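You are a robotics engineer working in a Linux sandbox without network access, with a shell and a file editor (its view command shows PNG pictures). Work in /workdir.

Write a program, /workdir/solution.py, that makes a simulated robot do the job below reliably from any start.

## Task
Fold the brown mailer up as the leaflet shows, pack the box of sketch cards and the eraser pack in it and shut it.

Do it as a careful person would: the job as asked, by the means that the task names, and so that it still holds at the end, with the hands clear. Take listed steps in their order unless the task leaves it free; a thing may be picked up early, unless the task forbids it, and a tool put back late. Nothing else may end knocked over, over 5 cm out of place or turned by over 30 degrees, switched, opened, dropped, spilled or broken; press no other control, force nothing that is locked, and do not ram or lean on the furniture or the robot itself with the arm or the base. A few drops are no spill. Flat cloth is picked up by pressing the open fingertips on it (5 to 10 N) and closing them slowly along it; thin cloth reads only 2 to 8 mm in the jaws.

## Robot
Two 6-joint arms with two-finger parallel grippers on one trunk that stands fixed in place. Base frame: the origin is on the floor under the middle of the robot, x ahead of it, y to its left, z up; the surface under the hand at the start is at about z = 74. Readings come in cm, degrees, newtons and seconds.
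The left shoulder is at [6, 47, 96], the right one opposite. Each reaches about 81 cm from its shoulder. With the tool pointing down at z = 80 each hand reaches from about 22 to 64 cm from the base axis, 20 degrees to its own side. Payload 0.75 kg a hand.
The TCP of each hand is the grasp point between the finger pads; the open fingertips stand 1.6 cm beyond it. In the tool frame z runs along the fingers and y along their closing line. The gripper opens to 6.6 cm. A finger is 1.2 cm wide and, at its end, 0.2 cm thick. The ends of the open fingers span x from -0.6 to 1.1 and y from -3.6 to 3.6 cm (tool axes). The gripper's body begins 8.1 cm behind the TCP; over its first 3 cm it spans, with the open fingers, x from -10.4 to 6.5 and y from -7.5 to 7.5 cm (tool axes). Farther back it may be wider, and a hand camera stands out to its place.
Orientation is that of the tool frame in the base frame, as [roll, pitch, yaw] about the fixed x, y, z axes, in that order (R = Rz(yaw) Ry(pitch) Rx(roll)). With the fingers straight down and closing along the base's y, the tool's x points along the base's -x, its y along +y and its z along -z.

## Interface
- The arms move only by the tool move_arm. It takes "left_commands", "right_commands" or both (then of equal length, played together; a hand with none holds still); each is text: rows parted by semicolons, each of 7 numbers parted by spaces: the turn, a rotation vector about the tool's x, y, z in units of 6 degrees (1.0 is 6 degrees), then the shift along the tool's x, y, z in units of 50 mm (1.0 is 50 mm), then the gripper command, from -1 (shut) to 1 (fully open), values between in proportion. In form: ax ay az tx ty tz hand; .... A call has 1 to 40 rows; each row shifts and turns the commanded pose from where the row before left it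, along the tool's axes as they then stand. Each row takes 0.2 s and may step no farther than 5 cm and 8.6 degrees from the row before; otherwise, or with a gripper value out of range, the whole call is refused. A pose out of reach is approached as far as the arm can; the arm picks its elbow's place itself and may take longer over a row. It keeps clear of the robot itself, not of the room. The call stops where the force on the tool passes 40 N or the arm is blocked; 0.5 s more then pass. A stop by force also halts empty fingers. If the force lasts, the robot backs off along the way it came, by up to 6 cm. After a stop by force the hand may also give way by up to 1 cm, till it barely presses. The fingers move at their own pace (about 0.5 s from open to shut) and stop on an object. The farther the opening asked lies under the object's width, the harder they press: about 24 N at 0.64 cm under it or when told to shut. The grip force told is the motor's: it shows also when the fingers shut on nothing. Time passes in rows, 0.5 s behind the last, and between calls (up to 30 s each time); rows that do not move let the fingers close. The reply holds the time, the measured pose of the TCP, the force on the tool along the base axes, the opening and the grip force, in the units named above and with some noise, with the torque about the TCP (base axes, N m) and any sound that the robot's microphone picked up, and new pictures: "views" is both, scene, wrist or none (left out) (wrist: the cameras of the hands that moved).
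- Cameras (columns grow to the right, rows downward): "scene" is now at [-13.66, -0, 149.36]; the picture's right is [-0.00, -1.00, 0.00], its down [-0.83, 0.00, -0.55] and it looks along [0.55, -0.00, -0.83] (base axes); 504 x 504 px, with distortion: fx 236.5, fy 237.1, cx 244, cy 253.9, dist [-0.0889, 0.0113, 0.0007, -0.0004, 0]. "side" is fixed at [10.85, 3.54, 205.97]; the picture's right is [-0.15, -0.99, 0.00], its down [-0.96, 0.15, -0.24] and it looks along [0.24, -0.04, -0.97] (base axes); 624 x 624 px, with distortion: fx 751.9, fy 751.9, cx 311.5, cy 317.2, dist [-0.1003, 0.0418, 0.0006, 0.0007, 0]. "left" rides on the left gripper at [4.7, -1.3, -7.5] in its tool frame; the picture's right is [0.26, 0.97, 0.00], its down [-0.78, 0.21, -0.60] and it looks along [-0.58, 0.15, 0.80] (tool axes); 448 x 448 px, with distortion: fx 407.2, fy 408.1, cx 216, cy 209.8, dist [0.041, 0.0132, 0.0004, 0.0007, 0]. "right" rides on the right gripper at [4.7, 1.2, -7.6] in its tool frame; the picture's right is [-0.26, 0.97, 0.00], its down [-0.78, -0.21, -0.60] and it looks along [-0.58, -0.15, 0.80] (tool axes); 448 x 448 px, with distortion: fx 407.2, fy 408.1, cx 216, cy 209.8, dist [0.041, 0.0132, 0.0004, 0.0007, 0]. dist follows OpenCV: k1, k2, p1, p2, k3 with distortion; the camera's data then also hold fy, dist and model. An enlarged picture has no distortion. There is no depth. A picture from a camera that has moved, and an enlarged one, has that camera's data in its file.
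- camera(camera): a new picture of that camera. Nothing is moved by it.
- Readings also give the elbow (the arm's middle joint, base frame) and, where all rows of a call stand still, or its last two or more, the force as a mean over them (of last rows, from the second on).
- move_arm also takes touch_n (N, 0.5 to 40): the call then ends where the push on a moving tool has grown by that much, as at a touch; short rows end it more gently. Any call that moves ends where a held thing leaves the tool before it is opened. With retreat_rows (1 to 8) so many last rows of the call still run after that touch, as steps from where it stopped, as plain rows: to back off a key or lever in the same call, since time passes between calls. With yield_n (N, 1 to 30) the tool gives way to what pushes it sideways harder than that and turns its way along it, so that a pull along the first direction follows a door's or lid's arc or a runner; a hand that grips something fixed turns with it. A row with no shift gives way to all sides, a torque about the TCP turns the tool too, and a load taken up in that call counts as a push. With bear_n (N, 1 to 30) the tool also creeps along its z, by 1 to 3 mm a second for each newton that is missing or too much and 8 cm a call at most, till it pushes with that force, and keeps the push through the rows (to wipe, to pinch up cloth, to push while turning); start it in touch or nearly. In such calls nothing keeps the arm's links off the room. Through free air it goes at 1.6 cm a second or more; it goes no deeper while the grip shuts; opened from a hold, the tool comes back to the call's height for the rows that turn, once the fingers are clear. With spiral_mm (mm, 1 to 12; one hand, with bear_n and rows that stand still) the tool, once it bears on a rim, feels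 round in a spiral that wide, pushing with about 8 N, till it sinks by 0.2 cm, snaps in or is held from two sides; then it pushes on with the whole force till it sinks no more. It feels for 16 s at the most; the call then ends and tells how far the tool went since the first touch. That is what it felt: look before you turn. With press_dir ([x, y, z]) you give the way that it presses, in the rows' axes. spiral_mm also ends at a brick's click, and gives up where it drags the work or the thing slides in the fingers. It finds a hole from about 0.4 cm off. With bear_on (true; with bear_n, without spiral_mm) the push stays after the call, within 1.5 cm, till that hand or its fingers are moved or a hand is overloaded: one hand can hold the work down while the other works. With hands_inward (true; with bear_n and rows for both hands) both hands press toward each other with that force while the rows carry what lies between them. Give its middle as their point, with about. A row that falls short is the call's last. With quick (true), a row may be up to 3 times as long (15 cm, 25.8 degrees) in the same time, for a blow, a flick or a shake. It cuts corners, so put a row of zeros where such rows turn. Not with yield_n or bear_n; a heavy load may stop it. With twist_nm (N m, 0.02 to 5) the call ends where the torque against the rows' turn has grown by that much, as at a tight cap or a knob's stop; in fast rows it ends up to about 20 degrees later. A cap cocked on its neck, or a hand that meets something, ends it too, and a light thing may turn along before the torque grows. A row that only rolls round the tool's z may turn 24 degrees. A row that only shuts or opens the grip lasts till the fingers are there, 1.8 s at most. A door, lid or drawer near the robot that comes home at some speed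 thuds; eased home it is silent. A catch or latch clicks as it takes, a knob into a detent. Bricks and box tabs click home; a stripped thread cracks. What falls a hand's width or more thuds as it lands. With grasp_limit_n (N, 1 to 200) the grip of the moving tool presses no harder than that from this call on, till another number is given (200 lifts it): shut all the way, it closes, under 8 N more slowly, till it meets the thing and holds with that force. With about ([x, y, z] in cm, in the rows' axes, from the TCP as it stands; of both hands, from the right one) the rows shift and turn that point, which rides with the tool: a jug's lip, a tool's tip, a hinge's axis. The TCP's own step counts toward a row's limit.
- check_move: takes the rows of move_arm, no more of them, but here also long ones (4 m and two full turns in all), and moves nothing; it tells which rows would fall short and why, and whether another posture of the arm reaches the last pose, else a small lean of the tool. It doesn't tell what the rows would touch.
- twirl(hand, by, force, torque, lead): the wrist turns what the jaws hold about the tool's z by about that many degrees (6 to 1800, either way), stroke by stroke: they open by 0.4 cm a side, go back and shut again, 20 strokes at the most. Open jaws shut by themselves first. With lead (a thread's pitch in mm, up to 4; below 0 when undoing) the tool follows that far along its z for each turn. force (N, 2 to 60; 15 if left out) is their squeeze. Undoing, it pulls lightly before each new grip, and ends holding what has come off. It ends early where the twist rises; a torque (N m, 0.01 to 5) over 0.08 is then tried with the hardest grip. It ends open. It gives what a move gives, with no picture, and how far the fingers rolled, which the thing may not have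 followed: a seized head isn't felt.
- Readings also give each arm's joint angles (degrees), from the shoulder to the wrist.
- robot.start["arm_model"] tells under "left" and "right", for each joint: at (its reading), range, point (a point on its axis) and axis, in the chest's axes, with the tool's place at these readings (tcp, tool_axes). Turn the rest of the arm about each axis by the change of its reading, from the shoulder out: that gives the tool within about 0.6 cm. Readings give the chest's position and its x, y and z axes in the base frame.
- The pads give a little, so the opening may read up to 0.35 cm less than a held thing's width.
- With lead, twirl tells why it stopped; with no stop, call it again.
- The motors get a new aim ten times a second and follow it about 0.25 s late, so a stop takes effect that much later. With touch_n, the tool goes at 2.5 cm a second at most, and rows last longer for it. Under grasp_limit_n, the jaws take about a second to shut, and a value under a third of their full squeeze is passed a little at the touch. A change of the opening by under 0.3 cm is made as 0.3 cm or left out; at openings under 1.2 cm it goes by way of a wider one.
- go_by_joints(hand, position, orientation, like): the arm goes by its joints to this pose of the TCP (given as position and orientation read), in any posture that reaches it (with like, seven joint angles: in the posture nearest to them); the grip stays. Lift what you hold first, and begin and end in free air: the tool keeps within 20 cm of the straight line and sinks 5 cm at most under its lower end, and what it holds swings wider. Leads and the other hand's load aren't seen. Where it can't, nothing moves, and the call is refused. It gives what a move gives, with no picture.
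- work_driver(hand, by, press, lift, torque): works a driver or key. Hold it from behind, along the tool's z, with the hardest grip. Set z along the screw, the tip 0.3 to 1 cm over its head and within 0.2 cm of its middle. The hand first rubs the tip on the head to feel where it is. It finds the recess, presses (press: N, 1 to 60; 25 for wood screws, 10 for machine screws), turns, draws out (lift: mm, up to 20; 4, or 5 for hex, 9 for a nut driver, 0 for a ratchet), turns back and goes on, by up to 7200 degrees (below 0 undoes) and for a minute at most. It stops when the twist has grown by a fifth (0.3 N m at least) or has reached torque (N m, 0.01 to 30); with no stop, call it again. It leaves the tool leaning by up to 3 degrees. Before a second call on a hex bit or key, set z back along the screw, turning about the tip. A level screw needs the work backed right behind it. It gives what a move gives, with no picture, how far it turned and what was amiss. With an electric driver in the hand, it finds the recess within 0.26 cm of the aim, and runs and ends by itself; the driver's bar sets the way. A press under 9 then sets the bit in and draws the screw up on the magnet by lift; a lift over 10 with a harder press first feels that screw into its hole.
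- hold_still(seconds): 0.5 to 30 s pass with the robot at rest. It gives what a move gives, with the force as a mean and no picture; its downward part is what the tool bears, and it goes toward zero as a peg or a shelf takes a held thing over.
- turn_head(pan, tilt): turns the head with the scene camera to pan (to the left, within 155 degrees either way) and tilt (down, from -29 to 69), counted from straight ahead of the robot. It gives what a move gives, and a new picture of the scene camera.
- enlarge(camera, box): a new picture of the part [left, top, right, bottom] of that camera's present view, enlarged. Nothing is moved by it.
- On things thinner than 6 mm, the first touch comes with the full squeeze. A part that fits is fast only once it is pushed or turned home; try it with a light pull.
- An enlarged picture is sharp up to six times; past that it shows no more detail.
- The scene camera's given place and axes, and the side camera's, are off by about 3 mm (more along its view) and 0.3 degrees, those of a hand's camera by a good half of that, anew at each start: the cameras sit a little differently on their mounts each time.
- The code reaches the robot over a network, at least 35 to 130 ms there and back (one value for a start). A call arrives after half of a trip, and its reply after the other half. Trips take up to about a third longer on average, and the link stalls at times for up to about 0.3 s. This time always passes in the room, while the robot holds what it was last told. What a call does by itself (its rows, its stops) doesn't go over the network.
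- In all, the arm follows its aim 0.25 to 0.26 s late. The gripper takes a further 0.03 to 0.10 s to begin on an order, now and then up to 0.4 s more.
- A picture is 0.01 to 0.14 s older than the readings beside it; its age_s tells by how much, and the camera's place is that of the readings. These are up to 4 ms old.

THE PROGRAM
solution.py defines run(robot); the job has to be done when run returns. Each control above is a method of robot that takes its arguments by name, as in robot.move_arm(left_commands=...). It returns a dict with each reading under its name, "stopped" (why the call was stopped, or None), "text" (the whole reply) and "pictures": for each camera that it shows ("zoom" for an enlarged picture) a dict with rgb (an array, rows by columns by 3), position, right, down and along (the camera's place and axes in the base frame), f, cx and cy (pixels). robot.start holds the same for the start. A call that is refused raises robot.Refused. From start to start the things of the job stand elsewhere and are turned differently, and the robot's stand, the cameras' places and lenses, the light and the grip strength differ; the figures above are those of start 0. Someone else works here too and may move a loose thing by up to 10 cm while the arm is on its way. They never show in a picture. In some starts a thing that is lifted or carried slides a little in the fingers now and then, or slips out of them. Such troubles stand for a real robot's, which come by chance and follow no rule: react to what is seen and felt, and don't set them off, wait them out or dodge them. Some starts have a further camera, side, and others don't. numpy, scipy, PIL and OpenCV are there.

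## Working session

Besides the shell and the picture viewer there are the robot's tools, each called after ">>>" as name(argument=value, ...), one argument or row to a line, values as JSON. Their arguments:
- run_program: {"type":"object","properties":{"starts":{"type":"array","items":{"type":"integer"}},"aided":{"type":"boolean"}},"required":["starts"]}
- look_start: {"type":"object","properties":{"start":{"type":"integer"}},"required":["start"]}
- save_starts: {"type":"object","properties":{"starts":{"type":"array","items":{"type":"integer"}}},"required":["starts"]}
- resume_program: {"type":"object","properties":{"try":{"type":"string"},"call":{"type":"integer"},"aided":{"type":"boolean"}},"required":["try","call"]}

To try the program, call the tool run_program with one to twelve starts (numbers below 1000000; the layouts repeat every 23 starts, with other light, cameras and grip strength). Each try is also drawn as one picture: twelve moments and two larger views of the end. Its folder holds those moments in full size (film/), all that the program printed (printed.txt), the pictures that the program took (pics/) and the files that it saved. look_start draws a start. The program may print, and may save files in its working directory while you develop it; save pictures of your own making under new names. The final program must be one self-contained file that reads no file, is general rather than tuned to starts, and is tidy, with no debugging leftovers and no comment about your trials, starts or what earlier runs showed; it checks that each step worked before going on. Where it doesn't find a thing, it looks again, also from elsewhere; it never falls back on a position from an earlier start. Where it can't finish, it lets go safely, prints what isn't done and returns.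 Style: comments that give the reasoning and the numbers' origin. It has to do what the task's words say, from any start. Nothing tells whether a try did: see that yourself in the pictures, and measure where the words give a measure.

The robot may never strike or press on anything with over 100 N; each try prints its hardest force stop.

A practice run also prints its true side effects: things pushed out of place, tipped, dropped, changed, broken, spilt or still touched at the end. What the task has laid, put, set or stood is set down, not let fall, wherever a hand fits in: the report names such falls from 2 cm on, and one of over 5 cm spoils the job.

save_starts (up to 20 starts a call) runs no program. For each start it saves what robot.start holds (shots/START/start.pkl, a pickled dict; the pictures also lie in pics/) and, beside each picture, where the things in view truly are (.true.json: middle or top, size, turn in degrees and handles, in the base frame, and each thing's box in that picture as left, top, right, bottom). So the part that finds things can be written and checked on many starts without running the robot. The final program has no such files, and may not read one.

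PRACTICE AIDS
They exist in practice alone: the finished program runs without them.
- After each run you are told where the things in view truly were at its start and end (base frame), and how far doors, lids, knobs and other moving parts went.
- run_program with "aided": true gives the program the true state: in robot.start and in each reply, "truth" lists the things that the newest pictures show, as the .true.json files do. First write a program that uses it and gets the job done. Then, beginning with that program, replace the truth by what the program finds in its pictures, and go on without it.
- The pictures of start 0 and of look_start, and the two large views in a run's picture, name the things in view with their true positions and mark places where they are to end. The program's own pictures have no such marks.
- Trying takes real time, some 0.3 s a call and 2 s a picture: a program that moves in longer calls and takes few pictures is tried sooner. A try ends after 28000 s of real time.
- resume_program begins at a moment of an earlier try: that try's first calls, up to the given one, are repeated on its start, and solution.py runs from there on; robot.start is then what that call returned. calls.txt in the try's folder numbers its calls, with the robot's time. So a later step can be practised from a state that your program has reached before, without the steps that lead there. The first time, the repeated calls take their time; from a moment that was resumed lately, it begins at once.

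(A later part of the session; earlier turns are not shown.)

```bash
cd /workdir; ls; wc -l src/*; cat dev/dry.py; cat dev/lay2.py; cat dev/mk.sh dev/final.sh
```

```text
dev
pics
runs
shots
solution.py
src
src_v1
start0
   102 src/a_geom.py
    79 src/b_model.py
   271 src/c_arm.py
   222 src/d_vision.py
   217 src/d_w_fit.py
   219 src/e_setup.py
   189 src/f_sight.py
   314 src/g_fold.py
   243 src/h_pack.py
   157 src/i_lid.py
   157 src/j_job.py
    12 src/z_run.py
  2182 total
#!/usr/bin/env python3
"""dry.py <<EOF ... script using j ... EOF : runs the program's motions with ideal arms and reports tight places."""
import sys; sys.path.insert(0,'/workdir/dev'); import fake,numpy as np,cv2,traceback,pickle
G=fake.source(); globals().update({k:v for k,v in G.items() if k[0]!='_'})
NOTES=[]; SHOTS=[]; OBST={}; ONLY=[]
def noted(job,angles):
    def deco(f):
        def g(*a,**k):
            T=f(*a,**k); NOTES.append((T,angles(*a,**k))); return T
        return g
    return deco
G['noted']=noted
for n in ('S','T_','T','LOG','sync'): globals()[n]=G[n]=lambda *a,**k:None
def hand_cloud(T,o,k=3): return np.vstack([apply(P,fake.PARTS[a]['S'][::k]) for a,P in fake.part_poses(T,o).items()])
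def card_gaps(M,ang,T,o):
    F=panel_frames(ang); PP=fake.part_poses(T,o); out={}; c=apply(T,[0,0,-11])
    tips=[apply(T,[0,sg*o/2,0]) for sg in (1,-1)]
    for n in F:
        W=apply(M@F[n],fake.panel_samples(G,n)); W=W[np.linalg.norm(W-c,axis=1)<15]
        if not len(W): continue
        for a,P in PP.items():
            V=W[np.linalg.norm(W-tips[a=='f-'],axis=1)>1.7] if a[0]=='f' else W
            if len(V):
                d=fake.sd(a,P,V).min()-.125
                if d<(.1 if a[0]=='f' else 1.0): out[short(n)+'/'+(a[0] if a[0]=='f' else a)]=min(d,out.get(short(n)+'/'+a[0],9))
    return out
class DryArms(Arms):
    def __init__(s,job):
        s.job=job; s.hands=fake.hands(G); s.quiet=False; s.carrying=False; s.adrift=set(); s.cramped=False; s.clicks=0
        for k,h in s.hands.items():
            A=job.parked(k); h.q_goal=h.q_read=h.inverse(A,h.at); h.opening=h.width=OPEN; h.sag=np.zeros(6)
    def play(s,rows,options):
        rows={k:[x[:2] for x in r] for k,r in rows.items()}; n=len(next(iter(rows.values()))); bad={}
        def low(key,v,i):
            if v<bad.get(key,(99,))[0]: bad[key]=(v,i)
        for i in range(n):
            for k,r in rows.items():
                h=s[k]; T,o=r[i]; q=h.inverse(T,h.q_goal); t=NAME[k][0]+':'
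                if np.abs(q-h.q_goal).max()>22: low(t+'jump',-np.abs(q-h.q_goal).max(),i)
                h.q_goal=h.q_read=q; h.opening=o; h.width=max(o,getattr(s,'held',.25))
                reach=norm(T[:3,3]-21.55*T[:3,2]-[6,k*47,96]); m=np.minimum(q-h.limits[:,0],h.limits[:,1]-q)
                if reach>57.5: low(t+'reach',58.5-reach,i)
                if m.min()<10: low(t+'limit%d'%(m.argmin()+1),m.min(),i)
                if q[4]<15: low(t+'pitch',q[4],i)
            if s.quiet or (i%2 and i<n-1): continue
            ang=dict(s.job.angles)
            for k,r in rows.items():
                if NOTES:
                    d=[norm(N[:3,3]-r[i][0][:3,3])+norm(N[:3,:3]-r[i][0][:3,:3]) for N,_ in NOTES]
                    if min(d)<1: ang.update(NOTES[int(np.argmin(d))][1])
            for k,h in s.hands.items():
                T,o=h.goal,h.opening; t=NAME[k][0]+':'
                if k in rows or ang!=s.job.angles:
                    for key,v in card_gaps(s.job.M,ang,T,o).items(): low(t+key,v,i)
                if k in rows:
                    d,a,w=fake.hand_room(T,o)
                    if d<(1.5 if w=='plate' else .8): low(t+w+'/'+a,d,i)
                    if OBST:
                        W=hand_cloud(T,o)
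                        for nm,(B,size) in OBST.items():
                            d=(np.abs(apply(inv(B),W)-[0,0,size[2]/2])-np.array(size)/2).max(1).min()
                            if d<3: low(t+nm,d,i)
            hh=fake.hand_hand(s[1].goal,s[1].opening,s[-1].goal,s[-1].opening)
            if hh[0]<2.5: low('HH/%s/%s'%hh[1:],hh[0],i)
            s.last=ang
        if ONLY: bad={k:v for k,v in bad.items() if any(o in k for o in ONLY)}
        if bad:
            fr=[f for f in traceback.extract_stack() if f.name not in('move','play','<module>','logged_move')]
            print('%s:%s<%s [%d]'%(fr[-1].name if fr else '',(fr[-1].lineno if fr else 0),fr[-2].name if len(fr)>1 else '',n),' '.join('%s=%.1f@%d'%(k,*v) for k,v in bad.items()))
        return {'stopped':None}
    def take(s,reply,moved): pass
class Dummy:
    def __getattr__(s,n): return lambda **k:{}
def dry(cls,x=34,angles=None,lane=0):
    j=object.__new__(cls); j.lane=lane; j.latched=set(); j.easel_x=43.5; j.easel_y=lane+34; j.leaflet_x=65; j.leaflet_y=0; j.table_x=22; j.expect_unmoved=lambda:None; j.close_look=lambda it:it.pose; j.expect_held=lambda it:None; j.M=flat_pose(x,lane,74,0); j.angles={**{n:0. for n in PANELS if n!='floor'},**(angles or {})}; j.arms=DryArms(j); j.robot=Dummy(); j.dry=True; return j
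def snap(j,ang=None): SHOTS.append((j.M,{**j.angles,**(ang or {})},[(h.goal,h.opening) for h in j.arms.hands.values()]))
exec(sys.stdin.read())
if SHOTS: cv2.imwrite('/workdir/pics/m.png',np.vstack([fake.draw(G,M,a,h,size=300) for M,a,h in SHOTS])[...,::-1])
"""collects the layouts' geometry from the pictures of earlier runs -> /tmp/lay2.pkl"""
import sys,glob,json,pickle; sys.path.insert(0,'/workdir/dev'); from topmap import *
out={}
for d in sorted(glob.glob('/workdir/runs/0[89]*_start*'),reverse=True):
    run=d.split('/')[-1]; k=int(run.split('start')[1])%23
    if k in out: continue
    z=sorted(glob.glob(d+'/pics/*_zoom.png'))
    if len(z)<5 or int(z[0].split('/')[-1][:3])>12: continue
    first=load(z[0]); v=overview(run)
    j=object.__new__(Job); pal=Palette(load(z[1])); j.palettes={HEAD:pal}; j.overview=lambda:v
    j.M,sc=seek(from_above(v,pal.card(v)),[o for _,o in OUTLINES],range(-90,91,3)); j.angles={n:0. for n in PANELS if n!='floor'}
    j.survey(); its=[]
    for it in make_items():
        seen=(it.colour(v,pal)>0)&(v.bright>it.brightness*pal.bright); seen=from_above(v,seen,TABLE+1.8)
        seen*=j.free_table()
        A,s=seek(seen,[(CORNERS*it.size)[FACES[-1],:2]],range(0,180,15)); its.append((round(A[0,3],1),round(A[1,3],1),round(yaw_of(A)),round(s,2)))
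    white=from_above(v,(pal.tinted(v,GREY)>0)&(v.bright>1.2*pal.bright))
    band=white[(GRID_X[:,0]>j.leaflet_x)&(GRID_X[:,0]<j.leaflet_x+1.3)].max(0)>.5; ys=GRID_Y[0][band]
    runs=[(round(r[0],1),round(r[-1],1)) for r in np.split(ys,np.flatnonzero(np.diff(ys)>1.5)+1) if len(r)>3]
    out[k]=dict(M=(round(j.M[0,3],1),round(j.M[1,3],1),round(yaw_of(j.M))),easel=(round(j.easel_x,1),round(j.easel_y,1)),leaflet=round(j.leaflet_x,1),ly=round(j.leaflet_y,1),span=(round(j.leaflet_y-21.2,1),round(j.leaflet_y+21.2,1)),table=round(j.table_x,1),items=its,white=[r for r in runs if r[0]<j.easel_y],run=run)
for k in sorted(out): print(k,str(out[k]).replace('np.float64','').replace("'",''))
pickle.dump(out,open('/tmp/lay2.pkl','wb'))
#!/bin/bash
# build a development solution.py from src/*, the harness and the experiment on stdin
cd /workdir; cat src/[a-y]_*.py dev/harness.py - > solution.py; python3 -m py_compile solution.py; rm -rf __pycache__
#!/bin/bash
# build the final solution.py
cd /workdir; cat src/*.py | grep -v '^ *@noted(' > solution.py; python3 -m py_compile solution.py; rm -rf __pycache__
awk 'length>120{print FNR": "length}' solution.py; wc -l solution.py
```

```bash
cd /workdir; cat src/h_pack.py
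```

```text
# ---------------------------------------------------------------------------
# Moving the two things that are to be packed
# ---------------------------------------------------------------------------

# The outermost corners of a hand, from its fingertips: the fingers' rail, the two cameras and the wrist.
BODY = np.array([(x, y * way, z) for way in SIDES for x, y, z in (
    (1.9, 7.5, -8.9), (-1.9, 7.5, -8.9), (-10.5, 2.2, -11.2), (-11.7, 2.2, -13.7), (6.4, 2.4, -9.8),
    (0, 3.8, -16), (3.8 * way, 0, -22), (0, 3.8, -22))])
WRIST = 21.55                           # from the fingertips to the wrist's axis, by the arm model
REACH = 58.5                            # from a shoulder to its wrist, short of a stretched elbow
PACKING_LEAN = -14                      # keeps the hand's camera off the open lid
CARRY = 1.2                             # things travel so low that a slip does no harm


def fingers(opening):
    """The outer corners of the fingers: at their tips, and where they are thickest."""
    return np.array([(x, (y + opening / 2) * way, z) for way in SIDES for x, y, z in (
        (0, 0.2, 0), (2, 2.4, -5.3), (-2.3, 2.4, -5.3))])


def forearm(shoulder, wrist):
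    """Two points on its underside; both links are 30 cm long and 6 cm thick, and the elbow is up."""
    elbow = (shoulder + wrist) / 2 + np.sqrt(max(0, 30 ** 2 - norm(wrist - shoulder) ** 2 / 4)) * Z
    return wrist + np.outer([0.33, 0.67], elbow - wrist) - 3 * Z


def item_grip(yaw, lean):
    """The hand's pose in the frame of a thing on the table; it takes it 0.8 cm above the table."""
    return pose([0, 0, 0.8], turn(Z, yaw) @ aim(LEFT, 0, lean, 180))


def viewpoint(T):
    """From here the hand's camera has in view what the fingers are to touch at T."""
    return T @ pose([1.5, 0, -5])


def toppling(A, toward):
    """The drag on the top of a thing that stands on its edge at A which lays it flat."""
    return 3 * A[:3, 1] * np.sign(A[:3, 1] @ toward)


class Pack(Fold):
    """Takes the things out of the blank's way, and later into the tray."""

    def leeway(self, side, poses, opening=OPEN):
        """How well a hand can follow the poses: the least of its margins, each about in cm."""
        hand = self.arms[side]
        q = hand.posture(poses[0])
        least = np.inf
        for T in poses:
            if any(norm((T - B)[:3, 3]) < 4 and norm(turn_vector(T[:3, :3].T @ B[:3, :3])) < 10 for B in hand.barred):
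                return 0.0
            q = hand.inverse(T, q)
            P, F, wrist = apply(T, BODY), apply(T, fingers(opening)), apply(T, -WRIST * Z)
            u, v, w = apply(inv(self.M), P).T
            height = 22 if self.angles["back"] > 10 else 0                          # of the open lid
            least = min(least, np.minimum(q - hand.limits[:, 0], hand.limits[:, 1] - q).min() / 4,
                        q[4] / 4 - 1,                                               # a straight wrist flips over
                        REACH + 1.5 - norm(wrist - hand.points[1]),
                        P[:, 2].min() - TABLE - 1,
                        np.maximum(P[:, 0] - PLATE_X, P[:, 2] - PLATE_TOP).min() + 0.8,
                        np.maximum(F[:, 0] - PLATE_X, F[:, 2] - PLATE_TOP).min(),
                        np.hypot(P[:, 0] - 6, np.abs(P[:, 1]) - 47).min() - 8,      # the arms' own feet
                        self.room(np.vstack([P, F, forearm(hand.points[1], wrist)])) + 0.5,
                        np.maximum.reduce([np.abs(u - HALF_U) - 2, np.abs(v) - 13, w - height]).min())
        return least

    def carry_way(self, A, B, yaw):
        """A thing's poses from A to B, turning by yaw; it first goes sideways where the easel is in the way."""
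        corner = np.array([self.easel_x - 9, self.easel_y - 10])
        a, b = A[:2, 3], B[:2, 3]
        round_easel = a[0] > corner[0] > b[0] and np.interp(self.easel_x, (b[0], a[0]), (b[1], a[1])) > corner[1] + 3
        via = np.array([corner[0], min(a[1], corner[1] + 3)]) if round_easel else (a + b) / 2
        # The turn comes late, away from whatever stands where the thing lay.
        return [flat_pose(*blend(f, [(0, *a), (0.4, *via), (0.8, *b)]), TABLE + CARRY,
                          yaw_of(A) + yaw * max(0, (f - 0.3) / 0.7)) for f in np.linspace(0, 1, 11)]

    def on_wall(self, T):
        """Whether the open fingers, on their way down to T, would meet the tray's walls."""
        u, v, _ = np.abs(apply(inv(self.M) @ T, fingers(OPEN))).T
        return bool(self.latched) and np.maximum(u - HALF_U, v - HALF_V).min() < 0.5

    def plan(self, item, B, grips, packing=False):
        """The best grip and way to take a thing to B; None if there is none.

        Either end may be ahead; unless it is for packing, the thing may also arrive slewed.
        """
        A, best = item.pose, (np.inf, None)
        for yaw, lean in grips:
            G = item_grip(yaw, lean)
            T = A @ G
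            if self.on_wall(T) or self.leeway(item.side, [shifted(viewpoint(T), 5 * Z), viewpoint(T), T]) < 1.5:
                continue
            for slew in (0,) if packing else (0, 45, -45, 90):
                least = (yaw_of(B) + slew - yaw_of(A) + 90) % 180 - 90
                for turned in (least, least - 180, least + 180):
                    way = self.carry_way(A, B, turned)
                    cost = abs(turned) / 60 + abs(lean) / 10 + abs(slew) / 4 + 0.5 * (yaw % 180 > 0)
                    if packing and (way[-1] @ G)[:3, 0] @ B[:3, 0] < 0:
                        continue            # the hand fits into the tray only the one way round
                    if not packing and norm(A[:2, 3] - B[:2, 3]) < 3 and abs(turned) < 15:
                        continue            # this would change nothing
                    if cost < best[0]:
                        margin = min(self.leeway(item.side, [W @ G for W in way]),
                                     self.room(np.vstack([apply(W, CORNERS * item.size) for W in way[1:]])) + 1)
                        cost += 3 * max(0, 3.5 - margin)
                        if margin > 1.5 and cost < best[0]:
                            best = cost, (G, way)
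        return best[1]

    def pick(self, item, G):
        """Take a thing with the grip G; on the way down, the hand's sideways miss is made good."""
        side, hand = item.side, self.arms[item.side]
        self.come({side: [shifted(viewpoint(item.pose @ G), 5 * Z), viewpoint(item.pose @ G)]}, OPEN)
        T = self.close_look(item) @ G
        self.arms.move({side: [shifted(T, 3.5 * Z), shifted(T, 1.8 * Z)]}, speed=0.8, rest=1)
        T = shifted(T, hand.lag * [1, 1, 0])
        self.arms.move({side: [shifted(T, 1.5 * Z), T]}, speed=0.5, rest=1)
        if hand.lag[2] < -0.5:
            raise Trouble("a finger came down on %s" % item.name)
        self.arms.move({}, grip={side: 0}, grasp_limit_n=12)        # light cartons: half the full squeeze
        self.held_width = item.size[1] if abs(G[1, 1]) > 0.5 else item.size[0]
        self.expect_held(item)
        self.arms.carrying = side

    def expect_held(self, item):
        """The pads give by up to 0.35 cm."""
        if abs(self.arms[item.side].width - self.held_width) > 0.45:
            self.arms.carrying = None
            raise Trouble("%s is not in the fingers" % item.name)

    def put(self, item, T, spare=OPEN):
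        """Set a held thing down with the hand at T, open the fingers by spare, and go."""
        side = item.side
        self.arms.move({side: [T, T]}, push={side: [0 * Z, -2 * Z]}, speed=0.5, rest=1)
        self.arms.carrying = None
        self.arms.move({}, grip={side: min(OPEN, self.arms[side].width + spare)}, push={side: 0 * Z},
                       grasp_limit_n=200, rest=2)
        self.leave({side: [T @ pose(-2.5 * Z), T @ pose(-11 * Z)]})

    def slide(self, item, by):
        """Drag a thing that cannot be taken, with the shut fingertips on its top.

        The hand leans and spins, and the drag veers off the way by, as leaves the most room.
        """
        side, hand, size = item.side, self.arms[item.side], item.shape(item.on_edge)
        top = apply(item.pose, size[2] * Z)
        away = np.degrees(np.arctan2(*(top - hand.points[1])[1::-1]))

        def way(lean, out, spin, veer):
            T = pose(top, turn(Z, away) @ aim(side, out, -lean, spin))
            return [shifted(viewpoint(T), 4 * Z), viewpoint(T), T, shifted(T, turn(Z, veer) @ by)]

        def margin(choice):
            high, _, first, last = poses = way(*choice)
            coming = shifted(high, 0.25 * (self.parked(side) - high)[:3, 3])
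            dragged = apply(item.pose, CORNERS * size) + (last - first)[:3, 3]
            return min(3.0, self.leeway(side, [coming] + poses, 0), self.room(dragged) + 1.5)

        def merit(choice):
            return margin(choice) - (choice[3] / 70) ** 2

        choices = [(lean, 0, spin, veer) for veer in (0, 45, -45) for lean in (0, 15, -15, 30, 45)
                   for spin in (0, 45, 90, 135, 180, -135, -90, -45)]
        choice = next((c for c in choices if margin(c) > 2.5), None)
        if choice is None:
            choice, _ = climb(merit, max(choices, key=merit), [8, 8, 20, 20], 2)
        if margin(choice) < 0.5:
            raise Trouble("%s is out of reach" % item.name)
        *above, first, last = way(*choice)
        self.come({side: above}, 0)
        miss = ((self.close_look(item) - item.pose)[:3, 3] + hand.lag) * [1, 1, 0]
        first, last = shifted(first, miss), shifted(last, miss)
        self.arms.move({side: [shifted(first, 0.5 * Z), first, first]}, push={side: [0 * Z, 0 * Z, -5 * Z]}, speed=0.6)
        self.arms.move({side: last}, speed=0.6)
        self.unhold(side)

    def slide_inside(self, item):
        """Drag a thing that lies amiss in the tray to its place; the other hand keeps the tray from going along."""
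        A = inv(self.M) @ item.pose
        side, by = LEFT if A[1, 3] > 0 else RIGHT, [*item.goes, CARD] - A[:3, 3]
        if item.on_edge:
            by = toppling(A, -A[:3, 3])
        first = pose(apply(A, item.shape(item.on_edge)[2] * Z), aim(side, 15, -16, 90))     # clear of lid and walls
        self.hold_rim(-side, -2, 8.95)
        self.hold(side, self.M @ first, force=5)
        self.arms.move({side: self.M @ shifted(first, by)}, speed=0.6)
        self.unhold(side)
        self.unhold(-side)

    def waiting_place(self, item):
        """Where a thing is out of the way of the blank and the hands, and handy for packing."""
        x, y, yaw = item.waits
        outline = np.vstack(outlines_of(frames_of(self.M, self.angles)))
        beside = item.side * outline[np.abs(outline[:, 0] - x) < 8, 1]
        y = item.side * max(item.side * (y + self.lane), beside.max(initial=0) + 5.5)
        return flat_pose(max(x, self.table_x + 4), y, TABLE, yaw)

    def set_aside(self, item):
        """Take a thing to its waiting place, or first get it to where and how it can be taken."""
        at = item.pose[:3, 3]
        by_tray = self.latched and norm(at - self.M[:3, 3]) < 18
        # It has more room away from the tray, or else toward the middle of the hand's range.
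        freer = unit(at - self.M[:3, 3] if by_tray else [40, item.side * 16, TABLE] - at)
        if item.on_edge:
            return self.slide(item, toppling(item.pose, freer))
        yaws = range(0, 360, 90 if item.size[0] < OPEN - 0.6 else 180)
        grips = [(yaw, lean) for yaw in yaws for lean in (0, -15, 15, -30, 30)]
        plan = self.plan(item, self.waiting_place(item), grips)
        if plan is None:
            return self.slide(item, 7 * freer)
        G, way = plan
        self.pick(item, G)
        self.arms.move({item.side: [W @ G for W in way]}, speed=2)
        self.expect_held(item)
        self.put(item, shifted(way[-1] @ G, -CARRY * Z))

    def pack(self, item):
        """Carry a thing low to the side of the tray, over its wall, and down to its floor."""
        side, inside = item.side, self.M @ pose([*item.goes, CARD])
        if self.in_tray(item.pose):
            return self.slide_inside(item)
        grips = [(0, PACKING_LEAN), (180, PACKING_LEAN)]
        plan = None if item.on_edge else self.plan(item, self.M @ pose([-2, side * 17, 0]), grips, packing=True)
        if plan is None:
            return self.set_aside(item)
        G, way = plan
        beside, inside = way[-1] @ G, inside @ item_grip(0, PACKING_LEAN)
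        entry = shifted(inside, self.along(side, 0.2 - item.goes[0], 0, 0))       # midway between front wall and lid
        # It passes 2 cm over the wall, as it may have slid down in the fingers by one.
        over = [shifted(beside, (RIM_TOP + 2.1 - CARRY) * Z)] + [shifted(entry, (RIM_TOP + h) * Z) for h in (1.9, 0.2)]
        self.pick(item, G)
        self.arms.move({side: [W @ G for W in way]}, speed=2)
        self.expect_held(item)
        self.expect_unmoved()
        self.arms.move({side: over + [shifted(entry, 3 * Z), shifted(inside, 1.5 * Z)]}, speed=1.3)
        self.expect_held(item)
        if self.arms[side].lag[2] < -1.3:           # it has come down on a wall
            self.arms.move({side: over[::-1] + [beside]}, speed=1.5)
            raise Trouble("%s did not go in" % item.name)
        self.put(item, inside, spare=0.7)           # the open fingers have little room between the walls
```

```bash
cd /workdir; cat src/f_sight.py src/j_job.py
```

```text
# ---------------------------------------------------------------------------
# Looking at the room, the mailer and the things to be packed
# ---------------------------------------------------------------------------

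class Item:
    """A thing to be packed.

    side is the hand that takes it. tint and brightness, against the table's, tell it from the grey
    robot and the dark blue cup. waits is where it is set aside (x, y, yaw), clear of the hands' ways
    and handy for packing; goes is its place in the tray (u, v).
    """

    def __init__(self, name, size, side, tint, brightness, waits, goes):
        self.name, self.size, self.side = name, np.array(size), side
        self.tint, self.brightness = tint, brightness
        self.waits, self.goes = waits, goes
        self.pose, self.on_edge = None, False
        self.missed_at = None           # where a hand's camera last failed to see it

    def colour(self, view, palette):
        """1 where the view has the thing's tint, -1 where not."""
        return palette.tinted(view, self.tint, 0.62 * norm(self.tint))

    def shape(self, on_edge):
        return self.size[[0, 2, 1]] if on_edge else self.size


def make_items():
    """They lie side by side in the tray, a finger's room apart, leaving 2.5 cm for each wing and 2 for the flap."""
    return (Item("the box of sketch cards", (9.2, 5.6, 1.8), RIGHT, GREY, 1.05, (50, -38, -25), (1.0, -2.4)),
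            Item("the eraser pack", (5.6, 4.0, 1.8), LEFT, BLUE, 0.68, (27.5, 33, 80), (0.35, 3.4)))


LEAFLET = 42.4          # its width, as measured in a picture
# The creases that are fitted together; each group's first one carries the others.
GROUPS = ([[name] + [(name + " ear", s) for s in SIDES] for name in ("back", "front")]
          + [[("outer", s), ("inner", s)] for s in SIDES] + [["lid", "tuck"] + [("wing", s) for s in SIDES]])


class Sight(Setup):
    """Keeps the model true to the pictures."""

    def survey(self):
        """Measure where the table begins, and where the easel to the left and the leaflet behind the work stand."""
        view, palette = self.overview(), self.palettes[HEAD]
        blank = cv2.dilate(view.covered(outlines_of(frames_of(self.M, {}))).astype(np.uint8), np.ones((5, 5))) > 0
        wood = (palette.card(view) > 0) & ~blank
        # The easel and the leaflet's drawings are brown too, and are not to be taken for the mailer later.
        self.backdrop = view, cv2.dilate(wood.astype(np.uint8), np.ones((4, 4)))

        def least(values, where, out_of_the_way):
            return float(values[where].min()) if where.any() else out_of_the_way

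        easel = cv2.morphologyEx(from_above(view, wood), cv2.MORPH_OPEN, np.ones((5, 5))) > 0.5
        easel &= (GRID_X > 30) & (GRID_X < 57) & (GRID_Y > 15)
        self.easel_y = least(GRID_Y, easel, 70.0)
        self.easel_x = least(GRID_X, easel & (GRID_Y < self.easel_y + 8), 85.0)
        white = from_above(view, (palette.tinted(view, GREY) > 0) & (view.bright > 1.2 * palette.bright))
        white *= (GRID_Y < self.easel_y) & (GRID_X > 55)
        self.leaflet_x = least(GRID_X[:, 0], white.sum(1) * GRID > 20, 85.0)        # wider than the things to be packed
        foot = (white * (np.abs(GRID_X - self.leaflet_x - 3) < 3)).sum(0)
        self.leaflet_y = float(GRID_Y[0, np.convolve(foot, np.ones(round(LEAFLET / GRID)), "same").argmax()])
        green = from_above(view, (palette.tinted(view) > 0) & (view.bright > 0.6 * palette.bright))
        self.table_x = least(GRID_X[:, 0], (green * (GRID_Y > 15)).sum(1) * GRID > 12, 0.0)

    def room(self, P):
        """How far the nearest of some points keeps from the easel, the things beside it and the leaflet.

        Each is taken as a box of its size, counted from the easel's near right corner.
        """
        x, y, z = (P - [self.easel_x, self.easel_y, TABLE]).T
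        beside = np.abs(P[:, 1] - self.leaflet_y) - LEAFLET / 2
        return min(np.maximum.reduce([-x, x - 13, -y, z - 4.5]).min(),          # the easel's foot
                   np.maximum.reduce([7.5 - x, x - 12, -y, z - 16.5]).min(),    # its board
                   np.maximum.reduce([-13 - x, 9 - y, z - 6.5]).min(),          # the cup before it
                   np.maximum(22 - y, z - 7).min(),                             # what lies farther left
                   np.maximum(19 + 0.3 * z - x, 14 - y).min(),                  # its own leaflet
                   np.maximum(self.leaflet_x + 0.3 * z - P[:, 0], beside).min())        # the leaflets lean back

    def free_table(self):
        """Where in a map of the table a thing may show. The leaflet and the easel's board look wider farther up."""
        behind = GRID_X - self.leaflet_x
        leaflet = (behind > -1.5) & (np.abs(GRID_Y - self.leaflet_y) < LEAFLET / 2 + 1 + 0.3 * behind)
        easel = (GRID_X > self.easel_x) & (GRID_Y > self.easel_y - 1 + np.clip(GRID_X - self.easel_x - 13, 0, 6))
        return (GRID_X > PLATE_X + 3) & (GRID_X < 80) & ~leaflet & ~easel

    def card_evidence(self, M, angles, margin=3.5):
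        view, palette = self.zoom(np.vstack(outlines_of(frames_of(M, angles))), margin), self.palettes[HEAD]
        return Evidence(view, palette.card(view), palette.clear(view) & ~view.borrowed(*self.backdrop), M[:3, 3])

    def misfit(self, evidence, M, angles):
        """The area of card that shows beside the model, and of table that shows within it, by over 4 mm."""
        view, palette = evidence.view, self.palettes[HEAD]
        covered = view.covered(outlines_of(frames_of(M, angles))).astype(np.uint8)
        slack = np.ones((2 * round(0.4 * evidence.scale) + 1,) * 2)
        wrong = (cv2.dilate(covered, slack) == 0) & (palette.card(view) > 0) \
            | (cv2.erode(covered, slack) > 0) & (palette.tinted(view) > 0)
        return (wrong & evidence.known).sum() / evidence.scale ** 2

    def stand_aside(self, by):
        """Move the hands outward (or inward) from their parking places, as they may hide something."""
        self.park()
        self.arms.move({s: shifted(self.parked(s), [2, s * by, 5]) for s in SIDES})

    def look(self, creases=()):
        """Measure the mailer's pose and angles anew.

        Where the model does not fit to within half an ear's area, look wider, doubt all creases,
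        and at last look with the hands elsewhere.
        """
        M, angles = self.M, self.angles
        for aside in (0, 10):
            if aside:
                self.stand_aside(aside)
            for margin, groups in ((3.5, [creases]), (3.5, [creases]), (16, GROUPS), (3.5, GROUPS)):
                evidence, before = self.card_evidence(M, angles, margin), M
                for group in groups:
                    M, angles = fit_mailer(evidence, M, angles, group)
                if margin < 5 and norm(M[:3, 3] - before[:3, 3]) < 2.5 and self.misfit(evidence, M, angles) < 15:
                    self.M, self.angles = M, angles
                    return
        raise Trouble("the mailer is not in a shape that is recognised")

    def follow(self):
        """Measure the mailer's pose alone, in the midst of a step that may have shifted it by a centimetre or two."""
        self.M, _ = fit_mailer(self.card_evidence(self.M, self.angles), self.M, self.angles, ())

    def expect_unmoved(self):
        """Someone may have moved the mailer while the hands were on their way, unless one of them holds it down."""
        if not any(hand.push.any() for hand in self.arms.hands.values()):
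            M, gain = fit_pose(self.card_evidence(self.M, self.angles), self.M, self.angles)
            if gain > 10 and (norm(M[:3, 3] - self.M[:3, 3]) > 0.7 or abs(yaw_of(inv(self.M) @ M)) > 3.5):
                raise Trouble("the mailer has been moved")

    def in_tray(self, A):
        u, v, _ = (inv(self.M) @ A)[:3, 3]
        return self.angles["front"] > 60 and abs(u) < HALF_U and abs(v) < HALF_V

    def search_views(self, side):
        """Ever other views of the table, with their cameras: the head's, then a hand's, which sees behind the lid."""
        yield HEAD, self.overview()
        for aside in (10, -9):
            self.stand_aside(aside)
            yield HEAD, self.overview()
        for s in (side, -side):
            for x, y, spin in ((32, 27, 0), (42, 24, -60)):
                way = self.arms[s].swing(pose([x, s * y, TABLE + 30], aim(s, 5, 0, spin)))
                yield s, self.hand_view(s, self.arms.move({s: way}, free=True, views="wrist"))
            self.park()

    def find(self, item):
        """Note where a thing lies: roughly by its colour in a map of the table, then finely by its edges."""
        for tries, (camera, view) in enumerate(self.search_views(item.side)):
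            palette = self.palettes[camera]
            seen = (item.colour(view, palette) > 0) & (view.bright > item.brightness * palette.bright)
            seen = from_above(view, seen, TABLE + item.size[2]) * self.free_table()
            A, score = seek(seen, [(CORNERS * item.size)[FACES[-1], :2]], range(0, 180, 15))
            # In full view a thing scores 0.6 to 0.9. The tray's walls may hide half of it; a hand can make way.
            if score > (0.25 if tries or self.in_tray(A) else 0.55):
                break
        else:
            raise Trouble("%s was not found" % item.name)
        if camera == HEAD:
            view = self.zoom(A[:3, 3], 12)
        known = palette.clear(view)
        if self.in_tray(A):
            A = shifted(A, CARD * Z)
            known &= ~view.covered([outlines_of(frames_of(self.M, self.angles))[NAMES.index("front")]])
        evidence = Evidence(view, item.colour(view, palette), known, A[:3, 3])
        fits = [(*fit_box(evidence, moved(A, [0, 0, yaw]), item.shape(on_edge)), on_edge)
                for on_edge in (False, True) for yaw in (0, 60, 120)]
        item.pose, _, item.on_edge = max(fits, key=lambda fit: fit[1] - 4 * fit[2])     # in doubt, it lies flat
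        if tries:
            self.park()

    def close_look(self, item):
        """A thing's pose as the hand above it sees it: the open fingers clear the box of cards by only 5 mm."""
        view, palette = self.hand_view(item.side), self.palettes[item.side]
        evidence = Evidence(view, item.colour(view, palette), palette.clear(view), item.pose[:3, 3])
        A, score = fit_box(evidence, item.pose, item.shape(item.on_edge))
        if score > 0.4 * item.shape(item.on_edge)[:2].prod() and norm(A[:3, 3] - item.pose[:3, 3]) < 2 \
                and abs(yaw_of(inv(item.pose) @ A)) < 15:
            return A
        if item.missed_at is not None and norm(item.missed_at - item.pose[:3, 3]) < 0.7:
            return item.pose            # the scene camera has found it there again: a wall hides it from the hand
        item.missed_at = item.pose[:3, 3]
        raise Trouble("%s is not where it was seen" % item.name)


# ---------------------------------------------------------------------------
# The job, in the leaflet's order
# ---------------------------------------------------------------------------

WORK_X = 39.5           # here the hands clear both the robot's plate and the easel
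BACK_X = 33.5           # here the lid, laid over toward the robot, just clears the plate
SHUTTING_PLACE = flat_pose(47.5, -1.5, TABLE, 0)        # leaves the wrists room between the box and the robot


class Job(Lid):
    """Chooses each step by the shape that the mailer is seen in."""

    def until(self, done, step, creases=(), tries=7):
        """Repeat a step till a new look shows it done; creases are those that it may have moved."""
        for _ in range(tries):
            if done():
                return
            try:
                step()
            except Trouble as trouble:
                print("Looking again, as %s." % trouble)
                self.withdraw()
            self.look(creases)
        if not done():
            raise Trouble("a step did not work in %d tries" % tries)

    def station(self, x):
        """The mailer square to the robot, at the distance x."""
        return flat_pose(x, self.lane, TABLE, 0)

    def bring(self, goal):
        """Get the mailer square to the robot, where both hands have room; tells whether it had to be moved."""
        def there():
            """After an arm has run out of room, the first check allows only about what a drag leaves."""
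            shift, slew = (0.8, 2.5) if self.arms.cramped else (1.6, 4.5)
            self.arms.cramped = False
            return norm(self.M[:3, 3] - goal[:3, 3]) < shift and abs(yaw_of(self.M)) < slew

        before = self.M
        self.until(there, lambda: self.drag(goal), tries=4)
        return self.M is not before

    def clear_away(self, item):
        def waits():
            self.find(item)
            A, B = item.pose, self.waiting_place(item)
            return norm(A[:2, 3] - B[:2, 3]) < 3 and not item.on_edge

        self.until(waits, lambda: self.set_aside(item), tries=9)

    def stand_wall(self, name):
        """Raise a wall at one place and set it at another; both hands can take it from 55 degrees on."""
        first, then = ((self.station(self.first_x), self.station(BACK_X)) if name == "back"
                       else (self.station(WORK_X), self.folding_place))

        def step():
            self.bring(first if self.angles[name] < 50 or norm((self.M - then)[:3, 3]) > 1.6 else then)
            if self.angles[name] >= 55:
                return self.set_wall(name, then)
            if self.angles[name] < 6:
                self.pry_ear(RIGHT, name)
            self.raise_wall(RIGHT, name)

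        self.until(lambda: self.angles[name] > 85, step, [name] + [(name + " ear", s) for s in SIDES])

    def fold_ears(self, side):
        def open_ears():
            return [name for name in END if self.angles[name + " ear", side] < 78]

        def step():
            self.bring(self.folding_place)
            self.hold_floor(-side)
            for name in open_ears():
                self.follow()           # an ear's long lever may turn the tray about the finger that holds it
                self.fold_ear(side, name)
            self.unhold(-side)

        self.until(lambda: not open_ears(), step, [(name + " ear", side) for name in END])

    def lock_side(self, side):
        """From 27 degrees on, a side wall's edge is high enough for the hand that rolls it."""
        def step():
            self.bring(self.folding_place)
            (self.lift_side if self.angles["outer", side] < 27 else self.roll_side)(side)

        def seat():
            self.hold_rim(side, -2, 8.95)
            self.unhold(side)

        before = self.arms.clicks
        self.until(lambda: self.locked(side) and self.angles["rim", side] + self.angles["inner", side] > 165,
                   step, [("outer", side), ("inner", side)])
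        # Each of the two tabs clicks as it takes; one that has only entered its slot needs a press on the rim.
        with contextlib.suppress(Trouble):      # a click may go unheard, and the wall is seen to stand
            self.until(lambda: self.arms.clicks >= before + 2, seat, tries=2)

    def pack_item(self, item):
        def packed():
            self.find(item)
            u, v, _ = apply(inv(self.M) @ item.pose, CORNERS * item.size).T
            # It has to lie flat, and clear of where the wings and the flap come down.
            return not item.on_edge and np.abs(v).max() < 8.0 and -4.8 < u.min() and u.max() < 6.4

        def step():
            if self.bring(self.station(WORK_X)):
                self.find(item)         # it may have gone along
            self.pack(item)

        self.until(packed, step)

    def shut(self):
        def wings_held():
            return self.angles["lid"] > 18 and min(self.angles["wing", s] for s in SIDES) > 65

        def flap_inside():
            u, _, w = folded("tuck", self.angles, 27.3, 0)      # its tip
            return u > -HALF_U - 0.6 and w < 4.8

        def step():
            if flap_inside():
                self.press_again(RIGHT)
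            elif wings_held():
                self.bring(SHUTTING_PLACE)
                # Beyond 62 degrees the flap can no longer swing in over the front wall.
                (self.raise_lid if self.angles["lid"] > 62 else self.tuck_in)(RIGHT)
            elif self.angles["tuck"] < 35:
                self.bring(self.station(WORK_X))
                self.bend_flap(RIGHT)
            else:
                if norm(self.M[:3, 3] - SHUTTING_PLACE[:3, 3]) > 2:
                    self.bring(self.station(WORK_X))
                self.wings_in(SHUTTING_PLACE)

        self.until(lambda: self.angles["lid"] > 87 and flap_inside(), step,
                   ["lid", "tuck"] + [("wing", s) for s in SIDES], tries=9)

    def prepare(self):
        self.calibrate()
        self.survey()
        # The work stays on the robot's middle line, or right of it where the easel stands near. The left hand can
        # follow it by 5.5 cm, and by 3 more where it leans out, as it does to fold the ears and the side walls.
        self.lane, more = np.clip(self.easel_y - 34, -5.5, 0), np.clip(self.easel_y - 28.5, -3, 0)
        self.folding_place = shifted(self.station(WORK_X), [more / 3, more, 0])
        self.first_x = float(np.clip(self.M[0, 3] + 1, 32.5, 34))       # the flat lid must stop short of the leaflet

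    def stages(self):
        """The things are first taken out of the way: they lie where the hands have to work."""
        items = make_items()
        return ([("finding the mailer", self.prepare)]
                + [("setting %s aside" % item.name, partial(self.clear_away, item)) for item in items]
                + [("standing the %s wall up" % name, partial(self.stand_wall, name)) for name in ("back", "front")]
                + [("folding the %s ears in" % NAME[s], partial(self.fold_ears, s)) for s in SIDES]
                + [("rolling the %s wall in" % NAME[s], partial(self.lock_side, s)) for s in SIDES]
                + [("packing %s" % item.name, partial(self.pack_item, item)) for item in items]
                + [("shutting the lid", self.shut)])
```

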